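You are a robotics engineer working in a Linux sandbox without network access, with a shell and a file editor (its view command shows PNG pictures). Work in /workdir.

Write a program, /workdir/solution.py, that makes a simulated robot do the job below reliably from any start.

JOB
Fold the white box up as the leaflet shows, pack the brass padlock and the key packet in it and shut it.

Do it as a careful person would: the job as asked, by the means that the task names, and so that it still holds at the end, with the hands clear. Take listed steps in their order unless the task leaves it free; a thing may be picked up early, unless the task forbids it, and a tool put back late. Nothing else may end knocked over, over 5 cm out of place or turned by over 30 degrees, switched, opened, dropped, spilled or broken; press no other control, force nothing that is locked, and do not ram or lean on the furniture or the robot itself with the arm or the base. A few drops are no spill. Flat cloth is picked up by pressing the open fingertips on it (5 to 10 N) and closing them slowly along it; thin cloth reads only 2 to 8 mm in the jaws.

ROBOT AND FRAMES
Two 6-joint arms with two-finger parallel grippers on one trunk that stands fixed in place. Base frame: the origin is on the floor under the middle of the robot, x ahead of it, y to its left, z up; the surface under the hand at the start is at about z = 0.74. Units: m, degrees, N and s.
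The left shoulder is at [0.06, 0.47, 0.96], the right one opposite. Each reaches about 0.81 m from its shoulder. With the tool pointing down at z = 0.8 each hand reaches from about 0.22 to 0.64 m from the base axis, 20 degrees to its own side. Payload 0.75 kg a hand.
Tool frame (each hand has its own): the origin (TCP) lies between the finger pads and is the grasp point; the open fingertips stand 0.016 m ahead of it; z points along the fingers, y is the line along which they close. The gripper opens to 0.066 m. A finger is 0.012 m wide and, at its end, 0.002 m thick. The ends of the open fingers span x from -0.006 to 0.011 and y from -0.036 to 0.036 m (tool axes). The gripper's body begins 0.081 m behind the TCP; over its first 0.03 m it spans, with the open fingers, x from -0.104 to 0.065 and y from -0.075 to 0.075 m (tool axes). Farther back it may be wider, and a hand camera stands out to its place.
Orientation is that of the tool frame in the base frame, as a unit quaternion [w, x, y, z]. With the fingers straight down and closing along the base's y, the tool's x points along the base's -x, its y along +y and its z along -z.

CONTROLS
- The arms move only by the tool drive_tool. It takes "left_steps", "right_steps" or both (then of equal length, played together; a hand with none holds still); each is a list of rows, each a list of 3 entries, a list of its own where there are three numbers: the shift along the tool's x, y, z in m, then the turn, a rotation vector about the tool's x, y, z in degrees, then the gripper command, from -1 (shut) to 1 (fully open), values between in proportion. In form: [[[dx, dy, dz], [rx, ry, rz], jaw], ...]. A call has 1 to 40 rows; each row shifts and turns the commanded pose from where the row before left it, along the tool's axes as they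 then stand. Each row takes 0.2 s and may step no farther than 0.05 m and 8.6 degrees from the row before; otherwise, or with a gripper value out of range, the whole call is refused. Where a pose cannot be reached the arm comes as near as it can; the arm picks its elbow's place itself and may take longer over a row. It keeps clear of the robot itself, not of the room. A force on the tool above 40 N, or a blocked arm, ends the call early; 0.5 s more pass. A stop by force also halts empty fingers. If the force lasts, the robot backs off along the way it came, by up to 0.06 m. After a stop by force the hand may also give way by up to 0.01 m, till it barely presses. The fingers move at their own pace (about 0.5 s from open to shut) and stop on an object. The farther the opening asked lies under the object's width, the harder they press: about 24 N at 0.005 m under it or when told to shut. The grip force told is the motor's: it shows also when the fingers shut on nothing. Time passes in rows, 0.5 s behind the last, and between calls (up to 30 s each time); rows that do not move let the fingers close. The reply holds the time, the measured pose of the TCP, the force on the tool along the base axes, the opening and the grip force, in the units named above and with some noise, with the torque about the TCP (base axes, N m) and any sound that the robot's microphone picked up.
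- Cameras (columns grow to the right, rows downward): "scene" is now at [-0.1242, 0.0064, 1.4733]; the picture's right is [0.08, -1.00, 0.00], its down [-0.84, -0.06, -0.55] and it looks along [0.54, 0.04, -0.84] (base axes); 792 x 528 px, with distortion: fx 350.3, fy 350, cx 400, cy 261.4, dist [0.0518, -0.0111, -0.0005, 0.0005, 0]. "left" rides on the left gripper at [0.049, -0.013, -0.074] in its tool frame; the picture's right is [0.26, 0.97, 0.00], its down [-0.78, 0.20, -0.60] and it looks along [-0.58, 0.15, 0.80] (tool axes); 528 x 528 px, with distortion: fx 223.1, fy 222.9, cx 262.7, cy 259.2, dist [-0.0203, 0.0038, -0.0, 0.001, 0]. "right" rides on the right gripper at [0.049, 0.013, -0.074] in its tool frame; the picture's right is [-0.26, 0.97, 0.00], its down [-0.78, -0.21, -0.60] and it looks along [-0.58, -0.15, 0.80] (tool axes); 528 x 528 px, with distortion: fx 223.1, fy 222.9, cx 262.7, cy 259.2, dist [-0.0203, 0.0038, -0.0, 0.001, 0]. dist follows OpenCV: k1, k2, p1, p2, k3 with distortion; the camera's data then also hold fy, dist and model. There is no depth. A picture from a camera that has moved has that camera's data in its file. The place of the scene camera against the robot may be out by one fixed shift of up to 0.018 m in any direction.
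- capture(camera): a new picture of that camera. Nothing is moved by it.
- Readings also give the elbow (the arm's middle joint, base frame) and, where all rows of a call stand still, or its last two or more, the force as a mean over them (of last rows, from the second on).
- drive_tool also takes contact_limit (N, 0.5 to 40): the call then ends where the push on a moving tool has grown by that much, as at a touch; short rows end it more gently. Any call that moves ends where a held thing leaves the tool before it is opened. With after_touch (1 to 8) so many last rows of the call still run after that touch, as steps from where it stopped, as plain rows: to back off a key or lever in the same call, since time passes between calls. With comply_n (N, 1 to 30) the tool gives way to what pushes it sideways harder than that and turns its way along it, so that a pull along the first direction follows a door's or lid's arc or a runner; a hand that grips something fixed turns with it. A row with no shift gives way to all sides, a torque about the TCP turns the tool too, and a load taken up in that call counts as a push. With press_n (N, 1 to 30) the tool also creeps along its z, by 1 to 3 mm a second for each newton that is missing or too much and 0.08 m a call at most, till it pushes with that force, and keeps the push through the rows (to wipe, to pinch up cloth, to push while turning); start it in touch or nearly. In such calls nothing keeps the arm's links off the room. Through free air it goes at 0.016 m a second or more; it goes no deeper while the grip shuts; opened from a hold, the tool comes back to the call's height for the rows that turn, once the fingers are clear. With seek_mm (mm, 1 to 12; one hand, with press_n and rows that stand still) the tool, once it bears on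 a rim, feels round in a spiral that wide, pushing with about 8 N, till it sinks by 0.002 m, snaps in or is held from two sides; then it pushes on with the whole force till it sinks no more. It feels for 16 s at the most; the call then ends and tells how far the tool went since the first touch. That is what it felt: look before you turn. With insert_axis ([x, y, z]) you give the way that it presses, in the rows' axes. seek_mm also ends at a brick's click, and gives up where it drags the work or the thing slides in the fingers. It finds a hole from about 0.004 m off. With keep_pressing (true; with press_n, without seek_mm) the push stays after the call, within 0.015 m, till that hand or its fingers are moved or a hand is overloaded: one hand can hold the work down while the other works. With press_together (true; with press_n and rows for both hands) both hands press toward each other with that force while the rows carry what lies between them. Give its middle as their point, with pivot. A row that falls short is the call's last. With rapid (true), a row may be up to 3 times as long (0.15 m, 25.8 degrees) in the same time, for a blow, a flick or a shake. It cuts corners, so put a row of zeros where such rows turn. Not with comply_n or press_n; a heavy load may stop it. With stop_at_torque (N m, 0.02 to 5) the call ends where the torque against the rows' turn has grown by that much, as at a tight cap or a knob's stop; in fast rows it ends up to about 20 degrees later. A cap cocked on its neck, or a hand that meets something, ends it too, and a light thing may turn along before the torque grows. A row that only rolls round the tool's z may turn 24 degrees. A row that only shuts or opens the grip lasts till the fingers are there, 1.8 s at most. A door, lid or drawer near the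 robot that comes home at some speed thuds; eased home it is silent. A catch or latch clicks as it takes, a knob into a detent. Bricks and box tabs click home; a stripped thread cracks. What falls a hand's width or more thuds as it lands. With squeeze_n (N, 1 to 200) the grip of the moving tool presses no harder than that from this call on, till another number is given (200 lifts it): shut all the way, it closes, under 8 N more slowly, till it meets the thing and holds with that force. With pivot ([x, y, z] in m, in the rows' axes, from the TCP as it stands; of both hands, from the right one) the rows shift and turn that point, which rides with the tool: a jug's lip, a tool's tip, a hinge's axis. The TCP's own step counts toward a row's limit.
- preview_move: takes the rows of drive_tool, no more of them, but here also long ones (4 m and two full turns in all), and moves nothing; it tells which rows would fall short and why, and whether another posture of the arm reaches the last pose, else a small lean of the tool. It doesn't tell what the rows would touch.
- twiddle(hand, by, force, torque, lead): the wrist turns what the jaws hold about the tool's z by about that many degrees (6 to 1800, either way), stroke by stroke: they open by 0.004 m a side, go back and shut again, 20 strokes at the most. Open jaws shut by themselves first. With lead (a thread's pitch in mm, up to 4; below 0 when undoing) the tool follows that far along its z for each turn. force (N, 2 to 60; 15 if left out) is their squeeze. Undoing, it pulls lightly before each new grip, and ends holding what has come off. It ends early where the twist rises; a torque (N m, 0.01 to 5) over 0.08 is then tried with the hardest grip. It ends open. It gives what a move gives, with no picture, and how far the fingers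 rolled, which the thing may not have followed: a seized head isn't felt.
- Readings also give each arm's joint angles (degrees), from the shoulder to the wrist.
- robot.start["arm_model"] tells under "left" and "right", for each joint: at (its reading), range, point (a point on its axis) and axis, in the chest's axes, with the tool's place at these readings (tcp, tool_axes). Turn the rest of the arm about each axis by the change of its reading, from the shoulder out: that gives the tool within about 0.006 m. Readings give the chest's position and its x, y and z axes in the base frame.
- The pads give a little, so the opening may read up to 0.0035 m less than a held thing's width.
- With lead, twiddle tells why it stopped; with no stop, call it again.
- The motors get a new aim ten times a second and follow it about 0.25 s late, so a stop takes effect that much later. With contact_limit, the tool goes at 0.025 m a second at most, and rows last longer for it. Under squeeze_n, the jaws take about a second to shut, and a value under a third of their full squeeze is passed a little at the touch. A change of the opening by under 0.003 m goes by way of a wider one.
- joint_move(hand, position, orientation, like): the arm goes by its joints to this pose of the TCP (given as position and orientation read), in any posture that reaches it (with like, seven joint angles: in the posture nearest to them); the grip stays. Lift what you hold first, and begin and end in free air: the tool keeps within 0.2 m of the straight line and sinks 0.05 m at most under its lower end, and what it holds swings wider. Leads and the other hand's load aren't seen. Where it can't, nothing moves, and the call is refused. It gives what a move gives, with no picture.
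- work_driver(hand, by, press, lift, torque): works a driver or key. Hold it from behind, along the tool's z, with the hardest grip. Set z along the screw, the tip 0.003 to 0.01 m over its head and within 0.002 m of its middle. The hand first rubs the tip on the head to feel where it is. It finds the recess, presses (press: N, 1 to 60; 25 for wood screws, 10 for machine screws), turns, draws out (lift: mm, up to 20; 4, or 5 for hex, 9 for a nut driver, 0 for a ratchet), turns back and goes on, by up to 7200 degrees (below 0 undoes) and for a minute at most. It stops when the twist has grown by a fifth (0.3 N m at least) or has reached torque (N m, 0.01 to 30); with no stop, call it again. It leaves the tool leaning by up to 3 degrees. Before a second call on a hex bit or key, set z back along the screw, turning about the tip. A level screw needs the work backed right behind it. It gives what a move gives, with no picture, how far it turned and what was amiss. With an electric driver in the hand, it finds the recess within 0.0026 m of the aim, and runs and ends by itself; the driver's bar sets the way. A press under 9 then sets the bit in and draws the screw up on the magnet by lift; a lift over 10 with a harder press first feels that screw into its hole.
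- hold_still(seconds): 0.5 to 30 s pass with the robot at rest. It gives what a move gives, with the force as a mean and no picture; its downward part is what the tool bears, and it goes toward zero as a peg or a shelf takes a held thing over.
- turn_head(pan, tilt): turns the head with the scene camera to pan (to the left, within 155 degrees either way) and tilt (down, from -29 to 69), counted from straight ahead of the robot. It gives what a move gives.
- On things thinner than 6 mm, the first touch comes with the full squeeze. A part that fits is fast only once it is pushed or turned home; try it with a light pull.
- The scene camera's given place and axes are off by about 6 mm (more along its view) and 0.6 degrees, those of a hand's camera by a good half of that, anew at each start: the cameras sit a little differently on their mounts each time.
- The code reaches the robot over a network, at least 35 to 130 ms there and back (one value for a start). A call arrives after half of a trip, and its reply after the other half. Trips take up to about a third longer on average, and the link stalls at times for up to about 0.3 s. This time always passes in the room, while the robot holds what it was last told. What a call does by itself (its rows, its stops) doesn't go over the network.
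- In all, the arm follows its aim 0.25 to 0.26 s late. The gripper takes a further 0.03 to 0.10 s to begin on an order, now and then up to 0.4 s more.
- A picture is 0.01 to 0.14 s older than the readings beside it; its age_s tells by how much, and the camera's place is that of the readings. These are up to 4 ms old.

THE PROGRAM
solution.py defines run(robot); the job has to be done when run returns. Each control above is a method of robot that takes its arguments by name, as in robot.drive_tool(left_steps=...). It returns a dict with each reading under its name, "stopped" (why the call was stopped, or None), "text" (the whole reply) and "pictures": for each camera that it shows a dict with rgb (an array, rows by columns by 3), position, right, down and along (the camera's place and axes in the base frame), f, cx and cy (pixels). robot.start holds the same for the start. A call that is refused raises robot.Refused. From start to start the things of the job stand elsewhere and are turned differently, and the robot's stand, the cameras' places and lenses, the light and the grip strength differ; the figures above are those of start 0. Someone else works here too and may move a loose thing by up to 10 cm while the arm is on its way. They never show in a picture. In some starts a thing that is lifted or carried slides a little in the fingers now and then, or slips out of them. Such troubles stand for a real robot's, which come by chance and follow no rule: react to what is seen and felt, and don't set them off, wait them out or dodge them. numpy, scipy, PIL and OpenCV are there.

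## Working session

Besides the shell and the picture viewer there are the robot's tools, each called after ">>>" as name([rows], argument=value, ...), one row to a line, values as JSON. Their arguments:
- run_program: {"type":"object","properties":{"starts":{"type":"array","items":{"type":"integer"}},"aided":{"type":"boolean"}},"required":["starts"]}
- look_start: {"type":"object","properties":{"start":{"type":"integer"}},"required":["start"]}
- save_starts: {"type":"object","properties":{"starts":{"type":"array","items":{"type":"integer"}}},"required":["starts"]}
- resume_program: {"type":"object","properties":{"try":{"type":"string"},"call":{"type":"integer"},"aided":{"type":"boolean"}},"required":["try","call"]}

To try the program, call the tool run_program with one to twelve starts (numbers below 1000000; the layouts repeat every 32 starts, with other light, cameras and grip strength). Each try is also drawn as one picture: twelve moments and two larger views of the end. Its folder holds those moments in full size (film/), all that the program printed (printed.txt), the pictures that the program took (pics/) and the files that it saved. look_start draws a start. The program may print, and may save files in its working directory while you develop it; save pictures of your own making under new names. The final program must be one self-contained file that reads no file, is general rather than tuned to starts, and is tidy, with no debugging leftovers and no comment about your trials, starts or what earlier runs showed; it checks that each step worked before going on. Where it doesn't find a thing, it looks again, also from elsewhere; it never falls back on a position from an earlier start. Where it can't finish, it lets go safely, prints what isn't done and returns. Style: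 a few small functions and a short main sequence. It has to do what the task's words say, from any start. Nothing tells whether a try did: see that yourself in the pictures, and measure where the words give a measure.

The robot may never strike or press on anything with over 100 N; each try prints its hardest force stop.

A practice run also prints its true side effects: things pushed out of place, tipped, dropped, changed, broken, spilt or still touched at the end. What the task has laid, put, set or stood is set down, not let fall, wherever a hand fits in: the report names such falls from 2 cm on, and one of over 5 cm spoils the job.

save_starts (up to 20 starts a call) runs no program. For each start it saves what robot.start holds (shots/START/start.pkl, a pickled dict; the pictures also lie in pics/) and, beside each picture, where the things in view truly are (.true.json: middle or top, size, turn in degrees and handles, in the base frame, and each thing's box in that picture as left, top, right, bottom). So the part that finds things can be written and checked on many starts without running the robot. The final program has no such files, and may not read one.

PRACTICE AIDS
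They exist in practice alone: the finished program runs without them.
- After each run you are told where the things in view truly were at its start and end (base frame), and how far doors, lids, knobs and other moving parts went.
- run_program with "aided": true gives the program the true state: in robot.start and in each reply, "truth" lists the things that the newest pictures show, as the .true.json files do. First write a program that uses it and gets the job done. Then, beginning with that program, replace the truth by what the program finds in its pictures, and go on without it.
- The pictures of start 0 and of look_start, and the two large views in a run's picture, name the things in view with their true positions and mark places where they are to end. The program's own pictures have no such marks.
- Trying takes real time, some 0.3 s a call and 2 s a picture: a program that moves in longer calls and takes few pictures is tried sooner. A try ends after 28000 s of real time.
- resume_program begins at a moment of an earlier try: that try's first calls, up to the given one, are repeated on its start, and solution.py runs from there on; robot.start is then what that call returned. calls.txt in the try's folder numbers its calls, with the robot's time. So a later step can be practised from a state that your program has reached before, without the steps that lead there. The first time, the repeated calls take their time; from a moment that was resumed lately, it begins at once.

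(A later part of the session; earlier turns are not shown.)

View /workdir/tmp/a.png

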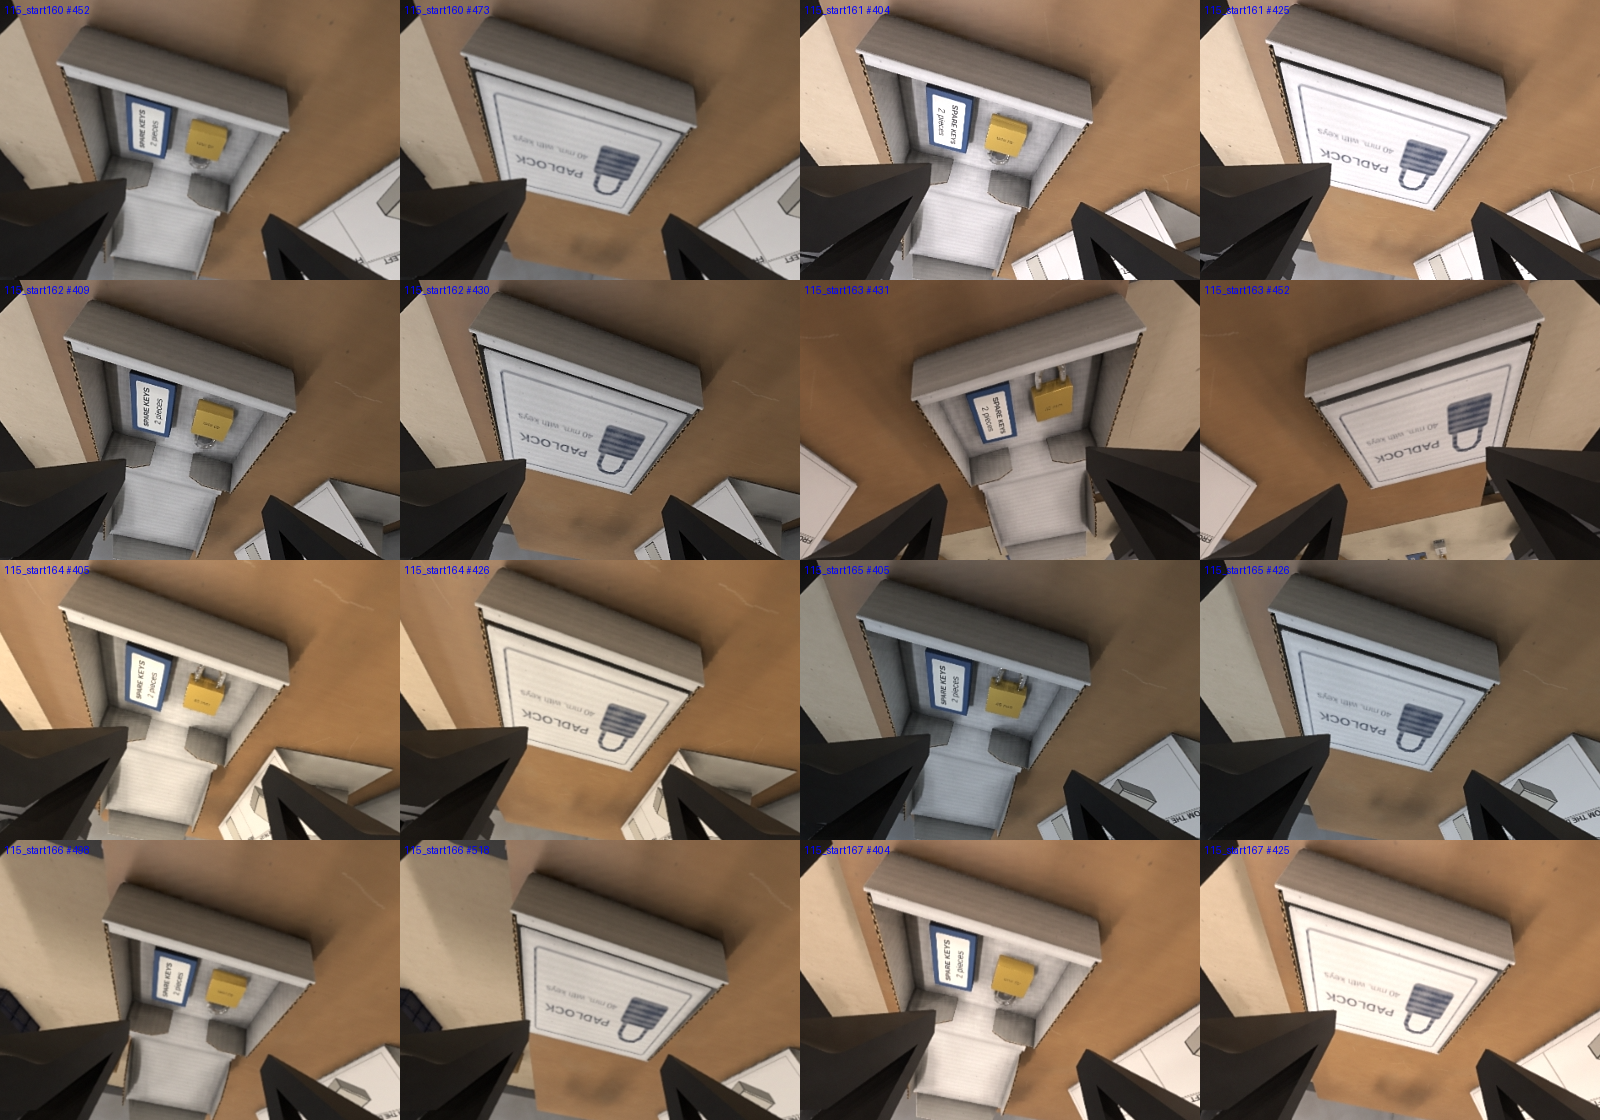

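>>> run_program(starts=[168,169,170,171,172,173,174,175])

```text
start 168: the program ran to its end; ended at 764 s after 455 calls; force stops 0; side effects: brass padlock was let fall 4 cm into its place; picture: runs/116_start168/film.png
truly, at the start (base frame, m): white box middle [0.342, 0.022, 0.741], turned -151.0 degrees; brass padlock middle [0.309, 0.299, 0.748], turned 152.0 degrees; white box inside top [0.343, 0.021, 0.743], turned -151.0 degrees; key packet middle [0.438, 0.278, 0.748], turned -91.0 degrees; white box right side middle [0.244, -0.033, 0.741], turned to -0.0 degrees (shut 90.0, open 0.0); white box right back ear middle [0.292, -0.118, 0.741], turned to 0.0 degrees (shut 90.0, open 0.0); white box back wall middle [0.391, -0.063, 0.741], turned to -0.0 degrees (shut 90.0, open 0.0); white box right front ear middle [0.196, 0.052, 0.741], turned to -0.0 degrees (shut 90.0, open 0.0); white box front wall middle [0.294, 0.108, 0.741], turned to -0.0 degrees (shut 90.0, open 0.0); white box wall top middle [0.28, 0.134, 0.741], turned to -0.0 degrees (shut 90.0, open 0.0); white box inner wall middle [0.265, 0.16, 0.741], turned to -0.0 degrees (shut 90.0, open 0.0); white box left side middle [0.441, 0.078, 0.741], turned to -0.0 degrees (shut 90.0, open 0.0); white box left front ear middle [0.393, 0.163, 0.741], turned to -0.0 degrees (shut 90.0, open 0.0); white box right lid wing middle [0.349, -0.197, 0.741], turned to 0.0 degrees (shut 90.0, open 0.0); white box lid middle [0.436, -0.144, 0.741], turned to 0.0 degrees (shut 90.0, open 0.0); white box left back ear middle [0.489, -0.007, 0.741], turned to 0.0 degrees (shut 90.0, open 0.0)
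truly, at the end (base frame, m): white box middle [0.388, 0.029, 0.741], turned -180.0 degrees; brass padlock middle [0.388, 0.237, 0.772], turned -103.0 degrees; white box inside top [0.388, 0.027, 0.743], turned -180.0 degrees; key packet middle [0.438, 0.278, 0.748], turned -91.0 degrees; lever key middle [0.316, 0.627, 0.781], turned -90.0 degrees; cover screw middle [0.313, 0.657, 0.765], turned 90.0 degrees; white box lid flap middle [0.389, -0.205, 0.856], turned to 58.1 degrees (shut 90.0, open 0.0); white box right lid wing middle [0.308, -0.14, 0.82], turned to 94.8 degrees (shut 90.0, open 0.0); lock cover middle [0.413, 0.763, 0.747], turned -93.0 degrees; white box lid middle [0.389, -0.147, 0.801], turned to 0.1 degrees (shut 90.0, open 0.0); white box left lid wing middle [0.469, -0.14, 0.82], turned to 95.3 degrees (shut 90.0, open 0.0); deadbolt middle [0.314, 0.793, 0.749], turned -86.0 degrees; white box wall top middle [0.388, 0.097, 0.795], turned to 81.0 degrees (shut 90.0, open 0.0); white box front wall middle [0.388, 0.1, 0.768], turned to 89.5 degrees (shut 90.0, open 0.0)
truly, parts that move: white box right side turns from 90 (shut) to 0 (open) degrees: -0 at the start, -0 to 155.7 on the way, 90.5 at the end; white box right back ear turns from 90 (shut) to 0 (open) degrees: 0 at the start, -61.1 to 161.3 on the way, 91.7 at the end; white box back wall turns from 90 (shut) to 0 (open) degrees: -0 at the start, -0.6 to 75.7 on the way, 29.7 at the end; white box right front ear turns from 90 (shut) to 0 (open) degrees: -0 at the start, -61.1 to 161.2 on the way, 89.6 at the end; white box front wall turns from 90 (shut) to 0 (open) degrees: -0 at the start, -0 to 90.3 on the way, 89.5 at the end; white box wall top turns from 90 (shut) to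 0 (open) degrees: -0 at the start, -0.1 to 81.2 on the way, 81 at the end; white box inner wall turns from 90 (shut) to 0 (open) degrees: -0 at the start, -0.1 to 110 on the way, 98.2 at the end; white box left side turns from 90 (shut) to 0 (open) degrees: -0 at the start, -0 to 158.6 on the way, 91.2 at the end
Stopped because the padlock could not be packed. Not done: pack the padlock and the packet, shut the lid.

start 169: the program ran to its end; ended at 786 s after 417 calls; force stops 1, the hardest at 40 N; side effects: none; picture: runs/116_start169/film.png
truly, at the start (base frame, m): white box middle [0.353, -0.215, 0.741], turned 170.0 degrees; brass padlock middle [0.381, 0.167, 0.748], turned -126.0 degrees; white box inside top [0.353, -0.216, 0.743], turned 170.0 degrees; key packet middle [0.548, 0.09, 0.748], turned 110.0 degrees; white box front wall middle [0.37, -0.118, 0.741], turned to -0.0 degrees (shut 90.0, open 0.0); white box right front ear middle [0.259, -0.099, 0.741], turned to -0.0 degrees (shut 90.0, open 0.0); white box wall top middle [0.376, -0.089, 0.741], turned to -0.0 degrees (shut 90.0, open 0.0); white box right side middle [0.242, -0.195, 0.741], turned to -0.0 degrees (shut 90.0, open 0.0); white box inner wall middle [0.381, -0.06, 0.741], turned to -0.0 degrees (shut 90.0, open 0.0); white box left front ear middle [0.482, -0.138, 0.741], turned to -0.0 degrees (shut 90.0, open 0.0); white box back wall middle [0.337, -0.312, 0.741], turned to -0.0 degrees (shut 90.0, open 0.0); white box left side middle [0.465, -0.234, 0.741], turned to -0.0 degrees (shut 90.0, open 0.0); white box right back ear middle [0.225, -0.291, 0.741], turned to 0.0 degrees (shut 90.0, open 0.0); white box left back ear middle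 [0.448, -0.33, 0.741], turned to 0.0 degrees (shut 90.0, open 0.0); white box lid middle [0.32, -0.403, 0.741], turned to -0.0 degrees (shut 90.0, open 0.0); white box right lid wing middle [0.219, -0.389, 0.741], turned to 0.0 degrees (shut 90.0, open 0.0)
truly, at the end (base frame, m): lever key middle [0.316, 0.477, 0.781], turned -90.0 degrees; cover screw middle [0.313, 0.507, 0.765], turned 90.0 degrees; cover screw middle [0.313, 0.533, 0.765], turned 90.0 degrees; lock cover middle [0.413, 0.613, 0.747], turned -93.0 degrees; deadbolt middle [0.314, 0.643, 0.749], turned -86.0 degrees; keyhole curtain middle [0.376, 0.722, 0.749], turned -65.0 degrees; yellow screwdriver middle [0.513, 0.648, 0.755], turned -88.0 degrees; white box wall top middle [0.385, 0.103, 0.794], turned to 92.5 degrees (shut 90.0, open 0.0); white box front wall middle [0.385, 0.106, 0.768], turned to 89.5 degrees (shut 90.0, open 0.0); lock case middle [0.353, 0.848, 0.76], turned -90.0 degrees
truly, parts that move: white box front wall turns from 90 (shut) to 0 (open) degrees: -0 at the start, -0.1 to 90.5 on the way, 89.5 at the end; white box right front ear turns from 90 (shut) to 0 (open) degrees: -0 at the start, -66.3 to 158.3 on the way, 89.6 at the end; white box wall top turns from 90 (shut) to 0 (open) degrees: -0 at the start, -0 to 93.9 on the way, 92.5 at the end; white box right side turns from 90 (shut) to 0 (open) degrees: -0 at the start, -0 to 157.2 on the way, 90.4 at the end; white box inner wall turns from 90 (shut) to 0 (open) degrees: -0 at the start, -0 to 110.6 on the way, 86.7 at the end; white box left front ear turns from 90 (shut) to 0 (open) degrees: -0 at the start, -43.6 to 160.5 on the way, 89.6 at the end; white box back wall turns from 90 (shut)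 to 0 (open) degrees: -0 at the start, -0.6 to 90.5 on the way, 87.7 at the end; white box left side turns from 90 (shut) to 0 (open) degrees: -0 at the start, -0 to 150.5 on the way, 90.2 at the end

start 170: the program ran to its end; ended at 889 s after 468 calls; force stops 0; side effects: none; picture: runs/116_start170/film.png
truly, at the start (base frame, m): white box middle [0.364, -0.126, 0.741], turned -17.0 degrees; brass padlock middle [0.559, 0.128, 0.748], turned -108.0 degrees; white box inside top [0.364, -0.125, 0.743], turned -17.0 degrees; key packet middle [0.355, 0.209, 0.748], turned 56.0 degrees; white box left side middle [0.255, -0.094, 0.741], turned to -0.0 degrees (shut 90.0, open 0.0); white box back wall middle [0.392, -0.032, 0.741], turned to -0.0 degrees (shut 90.0, open 0.0); white box lid flap middle [0.445, 0.141, 0.741], turned to 0.0 degrees (shut 90.0, open 0.0); white box front wall middle [0.335, -0.22, 0.741], turned to -0.0 degrees (shut 90.0, open 0.0); white box left back ear middle [0.284, 0.0, 0.741], turned to 0.0 degrees (shut 90.0, open 0.0); white box left front ear middle [0.227, -0.187, 0.741], turned to -0.0 degrees (shut 90.0, open 0.0); white box wall top middle [0.326, -0.249, 0.741], turned to -0.0 degrees (shut 90.0, open 0.0); white box right side middle [0.472, -0.159, 0.741], turned to -0.0 degrees (shut 90.0, open 0.0); white box left lid wing middle [0.323, 0.089, 0.741], turned to 0.0 degrees (shut 90.0, open 0.0); white box inner wall middle [0.318, -0.277, 0.741], turned to -0.0 degrees (shut 90.0, open 0.0); white box lid middle [0.419, 0.057, 0.741], turned to 0.0 degrees (shut 90.0, open 0.0); white box right back ear middle [0.5, -0.066, 0.741], turned to 0.0 degrees (shut 90.0, open 0.0)
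truly, at the end (base frame, m): white box middle [0.386, -0.04, 0.741], turned -1.0 degrees; lever key middle [0.316, 0.527, 0.781], turned -90.0 degrees; cover screw middle [0.313, 0.557, 0.765], turned 90.0 degrees; cover screw middle [0.313, 0.583, 0.765], turned 90.0 degrees; lock cover middle [0.413, 0.663, 0.747], turned -93.0 degrees; deadbolt middle [0.314, 0.693, 0.749], turned -86.0 degrees; keyhole curtain middle [0.376, 0.772, 0.749], turned -65.0 degrees; yellow screwdriver middle [0.513, 0.698, 0.755], turned -88.0 degrees; white box wall top middle [0.385, -0.108, 0.794], turned to 93.8 degrees (shut 90.0, open 0.0); white box front wall middle [0.385, -0.112, 0.768], turned to 89.5 degrees (shut 90.0, open 0.0); stock carton middle [0.7, 0.46, 0.785], turned -95.0 degrees
truly, parts that move: white box left side turns from 90 (shut) to 0 (open) degrees: -0 at the start, -0 to 157.3 on the way, 90.2 at the end; white box back wall turns from 90 (shut) to 0 (open) degrees: -0 at the start, -0.9 to 90.5 on the way, 87.7 at the end; white box lid flap turns from 90 (shut) to 0 (open) degrees: 0 at the start, -0.1 to 114.9 on the way, 86.3 at the end; white box front wall turns from 90 (shut) to 0 (open) degrees: -0 at the start, -0.1 to 90.5 on the way, 89.5 at the end; white box left back ear turns from 90 (shut) to 0 (open) degrees: 0 at the start, -66.8 to 162.5 on the way, 89.5 at the end; white box left front ear turns from 90 (shut) to 0 (open) degrees: -0 at the start, -62.6 to 163.2 on the way, 89.6 at the end; white box wall top turns from 90 (shut) to 0 (open) degrees: -0 at the start, -0 to 97.3 on the way, 93.8 at the end; white box right side turns from 90 (shut) to 0 (open) degrees: -0 at the start, -0 to 151.1 on the way, 90.4 at the end

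start 171: the program ran to its end; ended at 771 s after 396 calls; force stops 0; side effects: none; picture: runs/116_start171/film.png
truly, at the start (base frame, m): white box middle [0.397, -0.212, 0.741], turned 168.0 degrees; brass padlock middle [0.373, 0.113, 0.748], turned 64.0 degrees; white box inside top [0.397, -0.214, 0.743], turned 168.0 degrees; key packet middle [0.581, 0.035, 0.748], turned 41.0 degrees; deadbolt middle [0.364, 0.643, 0.749], turned -86.0 degrees; cover screw middle [0.363, 0.533, 0.765], turned 90.0 degrees; keyhole curtain middle [0.426, 0.722, 0.749], turned -65.0 degrees; white box right side middle [0.286, -0.189, 0.741], turned to -0.0 degrees (shut 90.0, open 0.0); lever key middle [0.366, 0.477, 0.781], turned -90.0 degrees; cover screw middle [0.363, 0.507, 0.765], turned 90.0 degrees; white box back wall middle [0.377, -0.309, 0.741], turned to -0.0 degrees (shut 90.0, open 0.0); lock cover middle [0.463, 0.613, 0.747], turned -93.0 degrees; white box front wall middle [0.417, -0.116, 0.741], turned to -0.0 degrees (shut 90.0, open 0.0); white box right back ear middle [0.266, -0.285, 0.741], turned to 0.0 degrees (shut 90.0, open 0.0); white box right front ear middle [0.306, -0.094, 0.741], turned to -0.0 degrees (shut 90.0, open 0.0); white box wall top middle [0.423, -0.087, 0.741], turned to -0.0 degrees (shut 90.0, open 0.0)
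truly, at the end (base frame, m): lever key middle [0.366, 0.477, 0.781], turned -90.0 degrees; deadbolt middle [0.364, 0.643, 0.749], turned -86.0 degrees; lock cover middle [0.463, 0.613, 0.747], turned -93.0 degrees; keyhole curtain middle [0.426, 0.722, 0.749], turned -65.0 degrees; yellow screwdriver middle [0.563, 0.648, 0.755], turned -88.0 degrees; white box wall top middle [0.391, 0.101, 0.794], turned to 93.3 degrees (shut 90.0, open 0.0); white box front wall middle [0.391, 0.104, 0.768], turned to 89.5 degrees (shut 90.0, open 0.0)
truly, parts that move: white box right side turns from 90 (shut) to 0 (open) degrees: -0 at the start, -0 to 156.8 on the way, 90.2 at the end; white box back wall turns from 90 (shut) to 0 (open) degrees: -0 at the start, -0.3 to 90.5 on the way, 87.7 at the end; white box front wall turns from 90 (shut) to 0 (open) degrees: -0 at the start, -0.1 to 90.5 on the way, 89.5 at the end; white box right back ear turns from 90 (shut) to 0 (open) degrees: 0 at the start, -61.9 to 163.9 on the way, 89.5 at the end; white box right front ear turns from 90 (shut) to 0 (open) degrees: -0 at the start, -65.4 to 162 on the way, 89.6 at the end; white box wall top turns from 90 (shut) to 0 (open) degrees: -0 at the start, -0 to 94.2 on the way, 93.3 at the end; white box left side turns from 90 (shut) to 0 (open) degrees: -0 at the start, -0 to 151 on the way, 90.1 at the end; white box lid flap turns from 90 (shut) to 0 (open) degrees: 0 at the start, -0.1 to 114 on the way, 86.3 at the end

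start 172: the program ran to its end; ended at 740 s after 388 calls; force stops 0; side effects: none; picture: runs/116_start172/film.png
truly, at the start (base frame, m): white box middle [0.375, -0.117, 0.741], turned -167.0 degrees; brass padlock middle [0.319, 0.121, 0.748], turned 57.0 degrees; white box inside top [0.376, -0.118, 0.743], turned -167.0 degrees; key packet middle [0.486, 0.171, 0.748], turned 111.0 degrees; white box right side middle [0.265, -0.141, 0.741], turned to -0.0 degrees (shut 90.0, open 0.0); white box inner wall middle [0.341, 0.037, 0.741], turned to -0.0 degrees (shut 90.0, open 0.0); white box back wall middle [0.397, -0.213, 0.741], turned to -0.0 degrees (shut 90.0, open 0.0); white box right back ear middle [0.286, -0.237, 0.741], turned to 0.0 degrees (shut 90.0, open 0.0); white box wall top middle [0.347, 0.008, 0.741], turned to -0.0 degrees (shut 90.0, open 0.0); white box front wall middle [0.354, -0.021, 0.741], turned to -0.0 degrees (shut 90.0, open 0.0); white box right front ear middle [0.244, -0.046, 0.741], turned to -0.0 degrees (shut 90.0, open 0.0); white box left side middle [0.486, -0.092, 0.741], turned to -0.0 degrees (shut 90.0, open 0.0); white box left front ear middle [0.464, 0.003, 0.741], turned to -0.0 degrees (shut 90.0, open 0.0); white box lid middle [0.417, -0.304, 0.741], turned to -0.0 degrees (shut 90.0, open 0.0); white box right lid wing middle [0.318, -0.329, 0.741], turned to 0.0 degrees (shut 90.0, open 0.0); white box left back ear middle [0.507, -0.187, 0.741], turned to 0.0 degrees (shut 90.0, open 0.0)
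truly, at the end (base frame, m): lever key middle [0.316, 0.527, 0.781], turned -90.0 degrees; cover screw middle [0.313, 0.557, 0.765], turned 90.0 degrees; cover screw middle [0.313, 0.583, 0.765], turned 90.0 degrees; lock cover middle [0.413, 0.663, 0.747], turned -93.0 degrees; deadbolt middle [0.314, 0.693, 0.749], turned -86.0 degrees; keyhole curtain middle [0.376, 0.772, 0.749], turned -65.0 degrees; yellow screwdriver middle [0.513, 0.698, 0.755], turned -88.0 degrees; white box wall top middle [0.395, 0.102, 0.794], turned to 93.9 degrees (shut 90.0, open 0.0); stock carton middle [0.7, 0.46, 0.785], turned -95.0 degrees; white box front wall middle [0.395, 0.106, 0.768], turned to 89.5 degrees (shut 90.0, open 0.0); white box inner wall middle [0.395, 0.099, 0.768], turned to 85.3 degrees (shut 90.0, open 0.0)
truly, parts that move: white box right side turns from 90 (shut) to 0 (open) degrees: -0 at the start, -0 to 157.3 on the way, 90.2 at the end; white box inner wall turns from 90 (shut) to 0 (open) degrees: -0 at the start, -0 to 108.9 on the way, 85.3 at the end; white box back wall turns from 90 (shut) to 0 (open) degrees: -0 at the start, -0.9 to 90.5 on the way, 87.7 at the end; white box right back ear turns from 90 (shut) to 0 (open) degrees: 0 at the start, -63.2 to 161.3 on the way, 89.5 at the end; white box wall top turns from 90 (shut) to 0 (open) degrees: -0 at the start, -0 to 96.9 on the way, 93.9 at the end; white box front wall turns from 90 (shut) to 0 (open) degrees: -0 at the start, -0.1 to 90.5 on the way, 89.5 at the end; white box right front ear turns from 90 (shut) to 0 (open) degrees: -0 at the start, -67 to 159.8 on the way, 89.6 at the end; white box left side turns from 90 (shut) to 0 (open) degrees: -0 at the start, -0 to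 154.9 on the way, 90.3 at the end

start 173: the program ran to its end; ended at 751 s after 398 calls; force stops 0; side effects: none; picture: runs/116_start173/film.png
truly, at the start (base frame, m): white box middle [0.446, -0.093, 0.741], turned -162.0 degrees; brass padlock middle [0.49, 0.255, 0.748], turned 92.0 degrees; white box inside top [0.447, -0.095, 0.743], turned -162.0 degrees; key packet middle [0.52, 0.178, 0.748], turned -105.0 degrees; white box right side middle [0.338, -0.128, 0.741], turned to 0.0 degrees (shut 90.0, open 0.0); white box right front ear middle [0.309, -0.035, 0.741], turned to -0.0 degrees (shut 90.0, open 0.0); white box right back ear middle [0.369, -0.221, 0.741], turned to 0.0 degrees (shut 90.0, open 0.0); white box front wall middle [0.416, 0.0, 0.741], turned to -0.0 degrees (shut 90.0, open 0.0); white box wall top middle [0.407, 0.029, 0.741], turned to -0.0 degrees (shut 90.0, open 0.0); white box inner wall middle [0.398, 0.057, 0.741], turned to -0.0 degrees (shut 90.0, open 0.0); white box back wall middle [0.476, -0.187, 0.741], turned to -0.0 degrees (shut 90.0, open 0.0); white box left side middle [0.554, -0.058, 0.741], turned to -0.0 degrees (shut 90.0, open 0.0); white box right lid wing middle [0.409, -0.31, 0.741], turned to 0.0 degrees (shut 90.0, open 0.0); white box left front ear middle [0.524, 0.034, 0.741], turned to -0.0 degrees (shut 90.0, open 0.0); white box lid middle [0.505, -0.275, 0.741], turned to 0.0 degrees (shut 90.0, open 0.0); white box left back ear middle [0.584, -0.151, 0.741], turned to 0.0 degrees (shut 90.0, open 0.0)
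truly, at the end (base frame, m): lever key middle [0.415, 0.577, 0.781], turned -90.0 degrees; deadbolt middle [0.414, 0.743, 0.749], turned -86.0 degrees; lock cover middle [0.513, 0.713, 0.747], turned -93.0 degrees; white box wall top middle [0.406, 0.104, 0.794], turned to 93.9 degrees (shut 90.0, open 0.0); white box front wall middle [0.406, 0.108, 0.768], turned to 89.5 degrees (shut 90.0, open 0.0)
truly, parts that move: white box right side turns from 90 (shut) to 0 (open) degrees: 0 at the start, 0 to 154.6 on the way, 90.1 at the end; white box right front ear turns from 90 (shut) to 0 (open) degrees: -0 at the start, -58.2 to 161.2 on the way, 89.6 at the end; white box right back ear turns from 90 (shut) to 0 (open) degrees: 0 at the start, -53.4 to 163.3 on the way, 89.5 at the end; white box front wall turns from 90 (shut) to 0 (open) degrees: -0 at the start, -0.1 to 90.5 on the way, 89.5 at the end; white box wall top turns from 90 (shut) to 0 (open) degrees: -0 at the start, -0.1 to 94.1 on the way, 93.9 at the end; white box inner wall turns from 90 (shut) to 0 (open) degrees: -0 at the start, -0.2 to 109.4 on the way, 85.4 at the end; white box back wall turns from 90 (shut) to 0 (open) degrees: -0 at the start, -0.6 to 90.5 on the way, 87.7 at the end; white box left side turns from 90 (shut) to 0 (open) degrees: -0 at the start, -0 to 151.3 on the way, 90.9 at the end

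start 174: the program ran to its end; ended at 731 s after 392 calls; force stops 0; side effects: none; picture: runs/116_start174/film.png
truly, at the start (base frame, m): white box middle [0.384, -0.144, 0.741], turned -174.0 degrees; brass padlock middle [0.534, 0.099, 0.748], turned -127.0 degrees; white box inside top [0.384, -0.146, 0.743], turned -174.0 degrees; key packet middle [0.63, 0.191, 0.748], turned 154.0 degrees; keyhole curtain middle [0.426, 0.772, 0.749], turned -65.0 degrees; deadbolt middle [0.364, 0.693, 0.749], turned -86.0 degrees; white box back wall middle [0.395, -0.242, 0.741], turned to -0.0 degrees (shut 90.0, open 0.0); white box lid middle [0.405, -0.334, 0.741], turned to -0.0 degrees (shut 90.0, open 0.0); lock case middle [0.403, 0.898, 0.76], turned -90.0 degrees; white box left back ear middle [0.507, -0.228, 0.741], turned to 0.0 degrees (shut 90.0, open 0.0); lock cover middle [0.463, 0.663, 0.747], turned -93.0 degrees; white box left lid wing middle [0.507, -0.326, 0.741], turned to 0.0 degrees (shut 90.0, open 0.0); white box right back ear middle [0.283, -0.253, 0.741], turned to 0.0 degrees (shut 90.0, open 0.0); yellow screwdriver middle [0.563, 0.698, 0.755], turned -88.0 degrees; white box left side middle [0.497, -0.131, 0.741], turned to -0.0 degrees (shut 90.0, open 0.0); cover screw middle [0.363, 0.583, 0.765], turned 90.0 degrees
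truly, at the end (base frame, m): lever key middle [0.366, 0.527, 0.781], turned -90.0 degrees; lock cover middle [0.463, 0.663, 0.747], turned -93.0 degrees; deadbolt middle [0.364, 0.693, 0.749], turned -86.0 degrees; keyhole curtain middle [0.426, 0.772, 0.749], turned -65.0 degrees; yellow screwdriver middle [0.563, 0.698, 0.755], turned -88.0 degrees; white box wall top middle [0.391, 0.11, 0.794], turned to 92.7 degrees (shut 90.0, open 0.0); white box front wall middle [0.391, 0.113, 0.768], turned to 89.5 degrees (shut 90.0, open 0.0); white box inner wall middle [0.391, 0.106, 0.768], turned to 86.5 degrees (shut 90.0, open 0.0); white box lid flap middle [0.391, 0.102, 0.769], turned to 86.1 degrees (shut 90.0, open 0.0)
truly, parts that move: white box back wall turns from 90 (shut) to 0 (open) degrees: -0 at the start, -0.4 to 90.5 on the way, 87.7 at the end; white box lid turns from 90 (shut) to 0 (open) degrees: -0 at the start, -0.5 to 93.7 on the way, 93.7 at the end; white box left back ear turns from 90 (shut) to 0 (open) degrees: 0 at the start, -42.9 to 161.2 on the way, 89.5 at the end; white box left lid wing turns from 90 (shut) to 0 (open) degrees: 0 at the start, 0 to 163.9 on the way, 95.1 at the end; white box right back ear turns from 90 (shut) to 0 (open) degrees: 0 at the start, -63.5 to 161 on the way, 89.5 at the end; white box left side turns from 90 (shut) to 0 (open) degrees: -0 at the start, -0 to 151.9 on the way, 89.9 at the end; white box right lid wing turns from 90 (shut) to 0 (open) degrees: 0 at the start, 0 to 159.3 on the way, 92.7 at the end; white box right side turns from 90 (shut) to 0 (open) degrees: 0 at the start, 0 to 157.4 on the way, 89.8 at the end

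start 175: the program ran to its end; ended at 723 s after 392 calls; force stops 0; side effects: none; picture: runs/116_start175/film.png
truly, at the start (base frame, m): white box middle [0.328, -0.049, 0.741], turned -172.0 degrees; brass padlock middle [0.299, 0.333, 0.748], turned 161.0 degrees; white box inside top [0.328, -0.051, 0.743], turned -172.0 degrees; key packet middle [0.367, 0.225, 0.748], turned 26.0 degrees; white box front wall middle [0.313, 0.048, 0.741], turned to -0.0 degrees (shut 90.0, open 0.0); white box right side middle [0.216, -0.065, 0.741], turned to -0.0 degrees (shut 90.0, open 0.0); white box wall top middle [0.309, 0.078, 0.741], turned to -0.0 degrees (shut 90.0, open 0.0); white box right front ear middle [0.202, 0.031, 0.741], turned to -0.0 degrees (shut 90.0, open 0.0); white box inner wall middle [0.305, 0.107, 0.741], turned to -0.0 degrees (shut 90.0, open 0.0); white box back wall middle [0.342, -0.146, 0.741], turned to -0.0 degrees (shut 90.0, open 0.0); white box left side middle [0.439, -0.032, 0.741], turned to -0.0 degrees (shut 90.0, open 0.0); white box right back ear middle [0.23, -0.162, 0.741], turned to 0.0 degrees (shut 90.0, open 0.0); white box left front ear middle [0.425, 0.064, 0.741], turned to -0.0 degrees (shut 90.0, open 0.0); white box left back ear middle [0.454, -0.129, 0.741], turned to 0.0 degrees (shut 90.0, open 0.0); white box lid middle [0.355, -0.238, 0.741], turned to -0.0 degrees (shut 90.0, open 0.0); white box right lid wing middle [0.255, -0.256, 0.741], turned to 0.0 degrees (shut 90.0, open 0.0)
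truly, at the end (base frame, m): lever key middle [0.315, 0.627, 0.781], turned -90.0 degrees; lock cover middle [0.413, 0.763, 0.747], turned -93.0 degrees; deadbolt middle [0.314, 0.793, 0.749], turned -86.0 degrees; white box wall top middle [0.388, 0.102, 0.794], turned to 92.7 degrees (shut 90.0, open 0.0); white box front wall middle [0.388, 0.105, 0.768], turned to 89.5 degrees (shut 90.0, open 0.0)
truly, parts that move: white box front wall turns from 90 (shut) to 0 (open) degrees: -0 at the start, -0.1 to 90.5 on the way, 89.5 at the end; white box right side turns from 90 (shut) to 0 (open) degrees: -0 at the start, -0 to 155 on the way, 90.1 at the end; white box wall top turns from 90 (shut) to 0 (open) degrees: -0 at the start, -0 to 94.2 on the way, 92.7 at the end; white box right front ear turns from 90 (shut) to 0 (open) degrees: -0 at the start, -59.2 to 158.2 on the way, 89.6 at the end; white box inner wall turns from 90 (shut) to 0 (open) degrees: -0 at the start, -0 to 109.7 on the way, 86.5 at the end; white box back wall turns from 90 (shut) to 0 (open) degrees: -0 at the start, -0.5 to 90.5 on the way, 87.7 at the end; white box left side turns from 90 (shut) to 0 (open) degrees: -0 at the start, -0 to 151.9 on the way, 90.4 at the end; white box right back ear turns from 90 (shut) to 0 (open) degrees: 0 at the start, -59.1 to 161.9 on the way, 89.5 at the end
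```

```bash
cd /workdir; tail -75 runs/116_start168/calls.txt | awk '{printf "%s:%s:%s ", $1,$2,substr($4,1,3)}'; echo; ls runs/116_start168/pics | tail -45 | grep -v json | tr '\n' ' '; sed -n 1186,1231p solution.py; sed -n 1448,1485p solution.py; sed -n 1559,1597p solution.py; sed -n 600,621p solution.py
```

```text
381:687.0:dri 382:687.0:cap 383:687.2:cap 384:687.3:cap 385:690.3:dri 386:690.4:cap 387:692.7:dri 388:693.5:dri 389:693.5:cap 390:696.4:dri 391:696.5:cap 392:696.7:cap 393:696.8:cap 394:699.8:dri 395:699.9:cap 396:702.2:dri 397:703.0:dri 398:703.0:cap 399:705.9:dri 400:706.0:cap 401:706.1:cap 402:706.3:cap 403:709.3:dri 404:709.4:cap 405:711.7:dri 406:712.5:dri 407:712.6:cap 408:715.5:dri 409:715.6:cap 410:715.7:cap 411:715.8:cap 412:719.0:dri 413:719.0:cap 414:721.3:dri 415:722.1:dri 416:722.2:cap 417:725.1:dri 418:725.2:cap 419:725.3:cap 420:725.5:cap 421:728.5:dri 422:728.5:cap 423:730.8:dri 424:731.6:dri 425:731.7:cap 426:734.6:dri 427:734.7:cap 428:734.8:cap 429:735.0:cap 430:737.9:dri 431:738.0:cap 432:740.3:dri 433:741.1:dri 434:741.2:cap 435:744.1:dri 436:744.2:cap 437:744.3:cap 438:744.4:cap 439:747.4:dri 440:747.5:cap 441:749.8:dri 442:750.6:joi 443:751.4:dri 444:751.5:cap 445:754.4:dri 446:754.5:cap 447:754.6:cap 448:754.7:cap 449:756.1:dri 450:757.7:dri 451:758.8:hol 452:759.6:joi 453:760.7:hol 454:761.5:joi 455:764.0:dri 
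443_scene.png 444_left.png 445_right.png 447_scene.png 450_left.png 452_scene.png 453_left.png 454_right.png 456_scene.png 459_left.png 461_scene.png 462_left.png 463_right.png 465_scene.png 468_left.png 470_scene.png 471_left.png 472_right.png 474_scene.png 478_left.png 480_scene.png 481_left.png 482_right.png def grasp(place, yaw, lean, tilt):
    """A pose with the open jaws round a thing, closing along a bearing."""
    jaw = rot(Z, yaw) @ X
    return Pose(place + Z * (0.004 + 0.03 * abs(sind(tilt))), rot(np.cross(Z, jaw), tilt) @ rot(jaw, lean) @ frame(-Z, jaw), OPEN)


def plan_carry(arm, place, yaw, goal, goal_yaws, rims):
    """Where to take hold of a thing and where to let go. It is taken squarely where that is in reach."""
    for skews, tilts in (((0,), (0,)), ((-15, 0, 15), (-10, 0, 10))):
        way = easiest(arm, ([grasp(place, yaw + flip + skew, lean, tilt), grasp(goal, goal_yaw, lean, tilt)] for skew in skews for tilt in tilts
                            for flip in (0, 180) for lean in range(-45, 46, 9) for goal_yaw in goal_yaws), rims=rims)
        if strain(arm, way, rims) < 0.9:
            break
    return way


def rake(arm, place):
    """Draw a thing that is too far for the jaws toward the shoulder, with the fingertips behind it."""
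    to = (SHOULDER[arm.name] - place) * (1, 1, 0)
    bearing, pull = atand(to[1], to[0]), min(0.13, np.linalg.norm(to) - 0.57)
    here, there = easiest(arm, ([Pose(place + unit(to) * far + Z * 0.008, leaning(each, bearing, bearing + jaws), 0.024)
                                 for far, each in ((-0.034, lean), (pull, 18))] for lean in (30, 35, 40, 45, 50, 54) for jaws in (90, 270)))
    travel((arm, there.shifted(Z * 0.05)))
    arm.go(here.shifted(Z * 0.04), here, there, there.shifted(Z * 0.03 - unit(to) * 0.008), step=0.012)


def carry(arm, here, there, high):
    """Take hold of a thing, carry it so high over the table, and set it down."""
    def holding(pose):
        return pose.but(gap=0.04, bite=0.04)
    arm.go(here)
    arm.stiffen(most=8)
    arm.go(here, *[holding(here)] * 3, squeeze_n=200)
    arm.load = np.zeros(3)
    if not 0.027 < arm.opening < 0.05:
        raise Trouble('the jaws did not get the thing')
    arm.go(*(holding(pose.shifted(Z * high)) for pose in (here, there)), holding(there))
    free = there.but(gap=arm.opening + 0.014)
    arm.go(free, free, free.shifted(Z * 0.07))


# ---------------------------------------------------------------- finding out where the hands truly are

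ERRORS = np.array([1.5, 0.5, 0.5, 3, 3, 2, 0.4, 0.4, 0.4, 0.5, 0.5, 0.5, 20, 20, 1.5])     # how large an arm's errors may be


def fetch(bench, arm, thing, place, yaw, goal, goal_yaws, high):
    """Carry a thing to the goal, unless a last look from over it shows that it has gone."""
    rims = bench.box.rims()
    here, _ = plan_carry(arm, place, yaw, goal, goal_yaws, rims)
    if strain(arm, [here]) > 0.85 and np.linalg.norm((place - SHOULDER[arm.name])[:2]) > 0.58:
        return rake(arm, place)
    travel((arm, here.shifted(Z * 0.075)))
    score, place, yaw = bench.close_view(arm).search(thing, place, 0.025, yaw + np.r_[-15:16:3, 75:106:3])
    if score > FOUND:
        here, there = plan_carry(arm, place, yaw, goal, goal_yaws, rims)
        travel((arm, here.shifted(Z * 0.03)), clear=0.05)
        carry(arm, here, there, high)


def put_aside(bench, thing, other):
    """Lay a thing clear of the folding, beyond the box's front. Out of that hand's reach, the other hands it over on the blank."""
    arm, across, first = bench.front_arm, bench.aside, max(0.29, bench.room.near + 0.05)
    for _ in range(12):
        (place, yaw), taken = bench.find(thing), bench.find(other)[0]
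        if abs(place @ arm.outward - across) < 0.02 and first - 0.02 < place[0] < first + 0.22:
            return
        bench.look_over()
        if place @ arm.outward > -0.06:
            spots = [x * X + across * arm.outward + TABLE * Z for x in first + np.arange(0, 0.21, 0.02)]
            goal = min(spots, key=lambda spot: abs(spot[0] - place[0]) + 9 * max(0, 0.11 - np.linalg.norm(spot - taken)) + 9 * max(0, 0.06 - abs(spot[0] - 0.39)))
            bench.attempt(fetch, bench, arm, thing, place, yaw, goal, (90, 270), 0.028)
        else:
            goal = min((bench.box(x, y, 3) for x in (-40, 0, 40) for y in (-140, 150, 180, 210)), key=lambda spot: np.linalg.norm(spot[:2] - (0.35, 0)))
            bench.attempt(fetch, bench, arm.other, thing, place, yaw, goal, (0, 180), 0.028)
    raise Trouble(f'the {thing.__name__} could not be laid aside')


def make_room(bench):
    put_aside(bench, padlock, packet)
    put_aside(bench, packet, padlock)
    bench.look()


def pack(bench):
    """Lay in whichever thing is not yet seen in the box."""
    for _ in range(12):
        missing = [(thing, x) for thing, x in ((padlock, -32), (packet, 32)) if not bench.holds(thing)]
        if not missing:
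            return
        thing, x = missing[0]
        bench.attempt(fetch, bench, bench.front_arm, thing, *bench.find(thing), bench.box(x, 0, 3), bench.box.yaw + np.array([0, 180]), 0.072)
        bench.look()
    raise Trouble(f'the {thing.__name__} could not be packed')


def shut(bench):
    """Shut the lid, and see that it stays down when both hands have let go."""
    names = ['back', 'lid', 'flap']
    for tries in range(5):
        if bench.box.bends['back'] + bench.box.bends['lid'] > 160:
            bench.attempt(press_lid, bench.front_arm, bench.box, 3 * tries)
        else:
            bench.bring(*middle(bench))
            bench.attempt(shut_lid, bench.lid_arm, bench.box)
        bench.look(*(bench.box.bent(dict(zip(names, bends))) for bends in ((88, 92, 86), (48, 46, 60), (37, 2, 60))), loose=names[:2])
        if bench.box.bends['back'] > 82 and bench.box.bends['back'] + bench.box.bends['lid'] > 176 and not any(map(bench.holds, (padlock, packet))):
            return
    raise Trouble('the lid would not stay shut')


def run(robot):
    bench = Bench(robot)
    steps = [('find the blank', Bench.get_ready), ('lay the padlock and the packet aside', make_room), ('fold the tray', fold_tray),
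             ('fold the lid', fold_lid), ('pack the padlock and the packet', pack), ('shut the lid', shut)]
    try:
        while steps:
            steps[0][1](bench)
            steps.pop(0)
    except (Trouble, robot.Refused) as why:
        regain(bench.arms)
        print(f'Stopped because {why}. Not done: {", ".join(name for name, _ in steps)}.')
    bench.park()
        return 0, np.full(len(self.parts[0]), True)

    def outlines(self, faces):
        return self.parts


def block(place, yaw, xs, ys, zs):
    return place + np.array(list(itertools.product(xs, ys, zs))) @ rot(Z, yaw).T * MM


def padlock(place, yaw):
    return {'brass': [block(place, yaw, (-20, 20), (-16, 16), (0, 17))], 'white': [block(place, yaw, (-14, 14), (20, 46), (6, 11))]}


def packet(place, yaw):
    return {'label': [block(place, yaw, (-17, 17), (-29, 29), (17,))], 'blue': [block(place, yaw, (-22, 22), (-35, 35), (0, 17))]}


def card(bends):
    return lambda place, yaw: {'white': Box(place, yaw, bends).panels()}
```

```bash
cd /workdir && sed -n 1289,1447p solution.py; cat dev/mont.py
```

```text
def parked(arm):
    return Pose([0.3, 0.48 * arm.outward[1], 0.98], frame(-Z, rot(Z, -15 * arm.outward[1]) @ Y), OPEN)


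class Bench:
    """The robot, and what it has seen of the table and the box."""

    def __init__(self, robot):
        self.robot, self.arms = robot, (Arm(robot, 'left'), Arm(robot, 'right'))
        self.arms[0].other, self.arms[1].other = self.arms[::-1]

    def picture(self, camera):
        return View(self.robot.capture(camera=camera)['pictures'][camera])

    def overview(self):
        return self.picture('scene').moved(*self.head)

    def close_view(self, arm):
        return self.picture(arm.name).moved(*arm.camera(arm.read_q))

    def take_in(self, view):
        """Note the room round the flat blank, and which hand is at the blank's front and which at its lid."""
        self.room = Room(view, self.box)
        self.front_arm, self.lid_arm = self.arms if self.box.y[1] < 0 else self.arms[::-1]
        edge = self.room.left if self.front_arm.name == 'left' else -self.room.right
        self.aside = min(max(0.28, (self.box.rims() @ self.front_arm.outward).max() + 0.06), edge - 0.03)
        for arm in self.arms:
            arm.leaflet = self.room.leaflet

    def find_flat(self):
        for pan, tilt in ((0, 55), (-20, 50), (20, 50), (0, 42)):
            self.robot.turn_head(pan=pan, tilt=tilt)
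            view = self.picture('scene')
            support, self.box = find_blank(view)
            if support > 0.75:
                return view
        raise Trouble('the flat blank is not to be seen')

    def take_survey(self, arm):
        shots = []
        for pose in survey(arm, self.box, self.room):
            if self.attempt(travel, (arm, pose), clear=0.13):
                shots.append((arm.read_q, self.picture(arm.name)))
        self.park(clear=0.13)
        return shots

    def get_ready(self):
        """Find the blank, and learn from it how far the arms' readings and the cameras are out."""
        for arm in self.arms:
            self.attempt(arm.home, parked(arm))
        self.park()
        for _ in range(3):
            self.take_in(self.find_flat())
            shots = [self.take_survey(arm) for arm in self.arms]
            view = self.picture('scene')
            if find_blank(view)[1].distance(self.box) < 0.003 and all(calibrate(arm, self.box, own) >= 6 for arm, own in zip(self.arms, shots)):
                break
        else:
            raise Trouble('the hands could not be located by their cameras')
        shift = np.mean([arm.errors[12:14] for arm in self.arms], 0)
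        for arm in self.arms:
            arm.errors[12:14] -= shift
            arm.pose = arm.measured().but(gap=OPEN)
        self.box, view = self.box.moved([*-shift, 0]), view.nudged(np.r_[-shift, 0, 0, 0, 0])
        view = view.nudged(fit(lambda x: (self.box, [view.nudged(x)]), (15, 15, 15, 0.7, 0.7, 0.7), (6, 4, 3, 2, 2)))
        self.head = view.place, view.axes
        self.take_in(view)

    def attempt(self, move, *args, **options):
        """Whether a move went through. Where it did not, the hands are taken clear."""
        try:
            move(*args, **options)
            return True
        except Trouble as why:
            regain(self.arms)
            return False

    def park(self, clear=0.1):
        """Take both hands out of the work and out of the picture."""
        for _ in range(3):
            moves = [(arm, parked(arm)) for arm in self.arms if np.linalg.norm(arm.pose.tip - parked(arm).tip) > 0.02]
            if not moves or self.attempt(travel, *moves, clear=clear):
                return

    def viewing(self, arm, box):
        """A pose from which the hand's camera looks at the box, or at its lid while that is being worked on."""
        at = box(0, 120 * (box.bends['front'] > 80 and not box.raised()))
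        off = 0.31 if arm is self.lid_arm and box.raised() else 0.1
        place = np.clip(at[0] + 0.02, 0.33, min(0.44, self.room.far - 0.12)) * X + max(at @ arm.outward + off, -0.02) * arm.outward
        return Pose(place + Z * (TABLE + 0.16), leaning(30, 90 * arm.outward[1], 90 - 90 * arm.outward[1]), OPEN)

    def look(self, *guesses, loose=()):
        """See where the box is and how it is bent, going by the best of the guesses. The loose bends may be quite other than guessed."""
        guesses = guesses or [self.box]
        first = guesses[0]
        for farther in (0, 0.05, 0.15):
            self.attempt(travel, *((arm, self.viewing(arm, first).shifted(arm.outward * farther)) for arm in self.arms))
            self.views = [self.overview()] + [self.close_view(arm) for arm in self.arms]
            found = [follow(guess, self.views, loose) for guess in guesses]
            support, box = max(found, key=lambda each: each[0])
            if support < 0.72 or box.distance(first) > 0.02:
                _, place, yaw = self.views[0].search(card(box.bends), first.centre, 0.16, first.yaw + np.arange(-45, 46, 3))
                found += [follow(Box(place, yaw, guess.bends), self.views, loose) for guess in guesses]
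                support, box = max(found, key=lambda each: each[0])
            if support > 0.6:
                self.box = box
                return
            loose = list(PANELS)[1:]
        raise Trouble('the box cannot be made out')

    def look_over(self):
        """See from afar where the flat blank is."""
        self.box = find_blank(self.overview())[1]

    def bring(self, low, high, left):
        """Get the box between these distances ahead and so far to the left and, once a side stands, square to the robot."""
        force = 7
        for _ in range(12):
            box = self.box
            if box.bends['floor']:
                self.attempt(right_tray, self.front_arm, box)
                self.look(box.bent({'floor': 0}), box)
                continue
            yaw = 180 * round(box.yaw / 180) if box.standing() else box.yaw
            goal = Box((np.clip(box.centre[0], low + 0.008, high - 0.008), left), yaw, box.bends)
            if low <= box.centre[0] <= high and abs(box.yaw - yaw) < 4 and abs(box.centre[1] - goal.centre[1]) < (0.015 if box.standing() else 0.03):
                return
            if box.standing():
                self.look(goal if self.attempt(slide, [self.front_arm] if box.raised() else self.arms, box, goal) else box)
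            else:
                through = self.attempt(drag, self.arms, box, goal, force)
                self.look(box.moved([*(goal.centre - box.centre)[:2] / MM * 0.7, 0]))
                force = min(force + 2.5, 14) if through and self.box.distance(box) < 0.012 else 7
        raise Trouble('the box would not slide to its place')

    def holds(self, thing):
        """Whether the last look showed this thing in the box, where the walls may hide part of it."""
        scores = [view.search(thing, self.box.centre, 0.055, self.box.yaw + np.arange(0, 360, 15))[0] for view in self.views]
        return max(scores) > 0.37

    def find(self, thing):
        """The place and the turn of a thing on the table."""
        room = self.room
        self.park()
        for spot in (None, *itertools.product((0.33, 0.45), (0.3, 0.1, -0.1, -0.3))):
            if spot:
                arm = self.arms[spot[1] < 0]
                self.attempt(travel, (arm, parked(arm).but(tip=[*spot, 0.96])), (arm.other, parked(arm.other)), clear=0.2)
            view = self.close_view(arm) if spot else self.overview()
            _, place, yaw = view.search(thing, (room.near + 0.22, (room.left + room.right) / 2),
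                                        np.array([0.26, (room.left - room.right) / 2 + 0.03]), range(0, 360, 10))
            score, place, yaw = view.search(thing, place, 0.03, yaw + np.r_[-12:13:4])
            if score > FOUND:
                return place, yaw
        raise Trouble(f'the {thing.__name__} is not to be seen')


# ---------------------------------------------------------------- the job

import sys, cv2, numpy as np, glob
# usage: mont.py run cols scale n1 n2 ...   (hand pictures are turned upright)
run='runs/'+sys.argv[1] if '_' in sys.argv[1] else glob.glob(f'runs/{int(sys.argv[1]):03d}_*')[0]; cols=int(sys.argv[2]); sc=float(sys.argv[3])
fs=sorted(glob.glob(run+'/pics/*.png'),key=lambda f:(int(f.split('/')[-1].split('_')[0]),f))
sel=sys.argv[4:]
if sel and sel[0]=='last': fs=fs[-int(sel[1]):]
elif sel and sel[0]=='from': fs=[f for f in fs if int(f.split('/')[-1].split('_')[0])>=int(sel[1])][:int(sel[2]) if len(sel)>2 else 99]
elif sel: fs=[f for f in fs if int(f.split('/')[-1].split('_')[0]) in map(int,sel)]
ims=[]
for f in fs:
    im=cv2.imread(f)
    if 'scene' in f: im=cv2.resize(im[110:374,264:528],(528,528),interpolation=cv2.INTER_CUBIC)
    else: im=cv2.rotate(im,cv2.ROTATE_180)
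    im=cv2.resize(im,None,fx=sc,fy=sc,interpolation=cv2.INTER_AREA if sc<1 else cv2.INTER_CUBIC)
    cv2.putText(im,f.split('/')[-1][:-4],(3,15),0,0.5,(0,255,255),1); ims.append(im)
while len(ims)%cols: ims.append(ims[0]*0)
cv2.imwrite('tmp/a.png',np.vstack([np.hstack(ims[i:i+cols]) for i in range(0,len(ims),cols)]))
```

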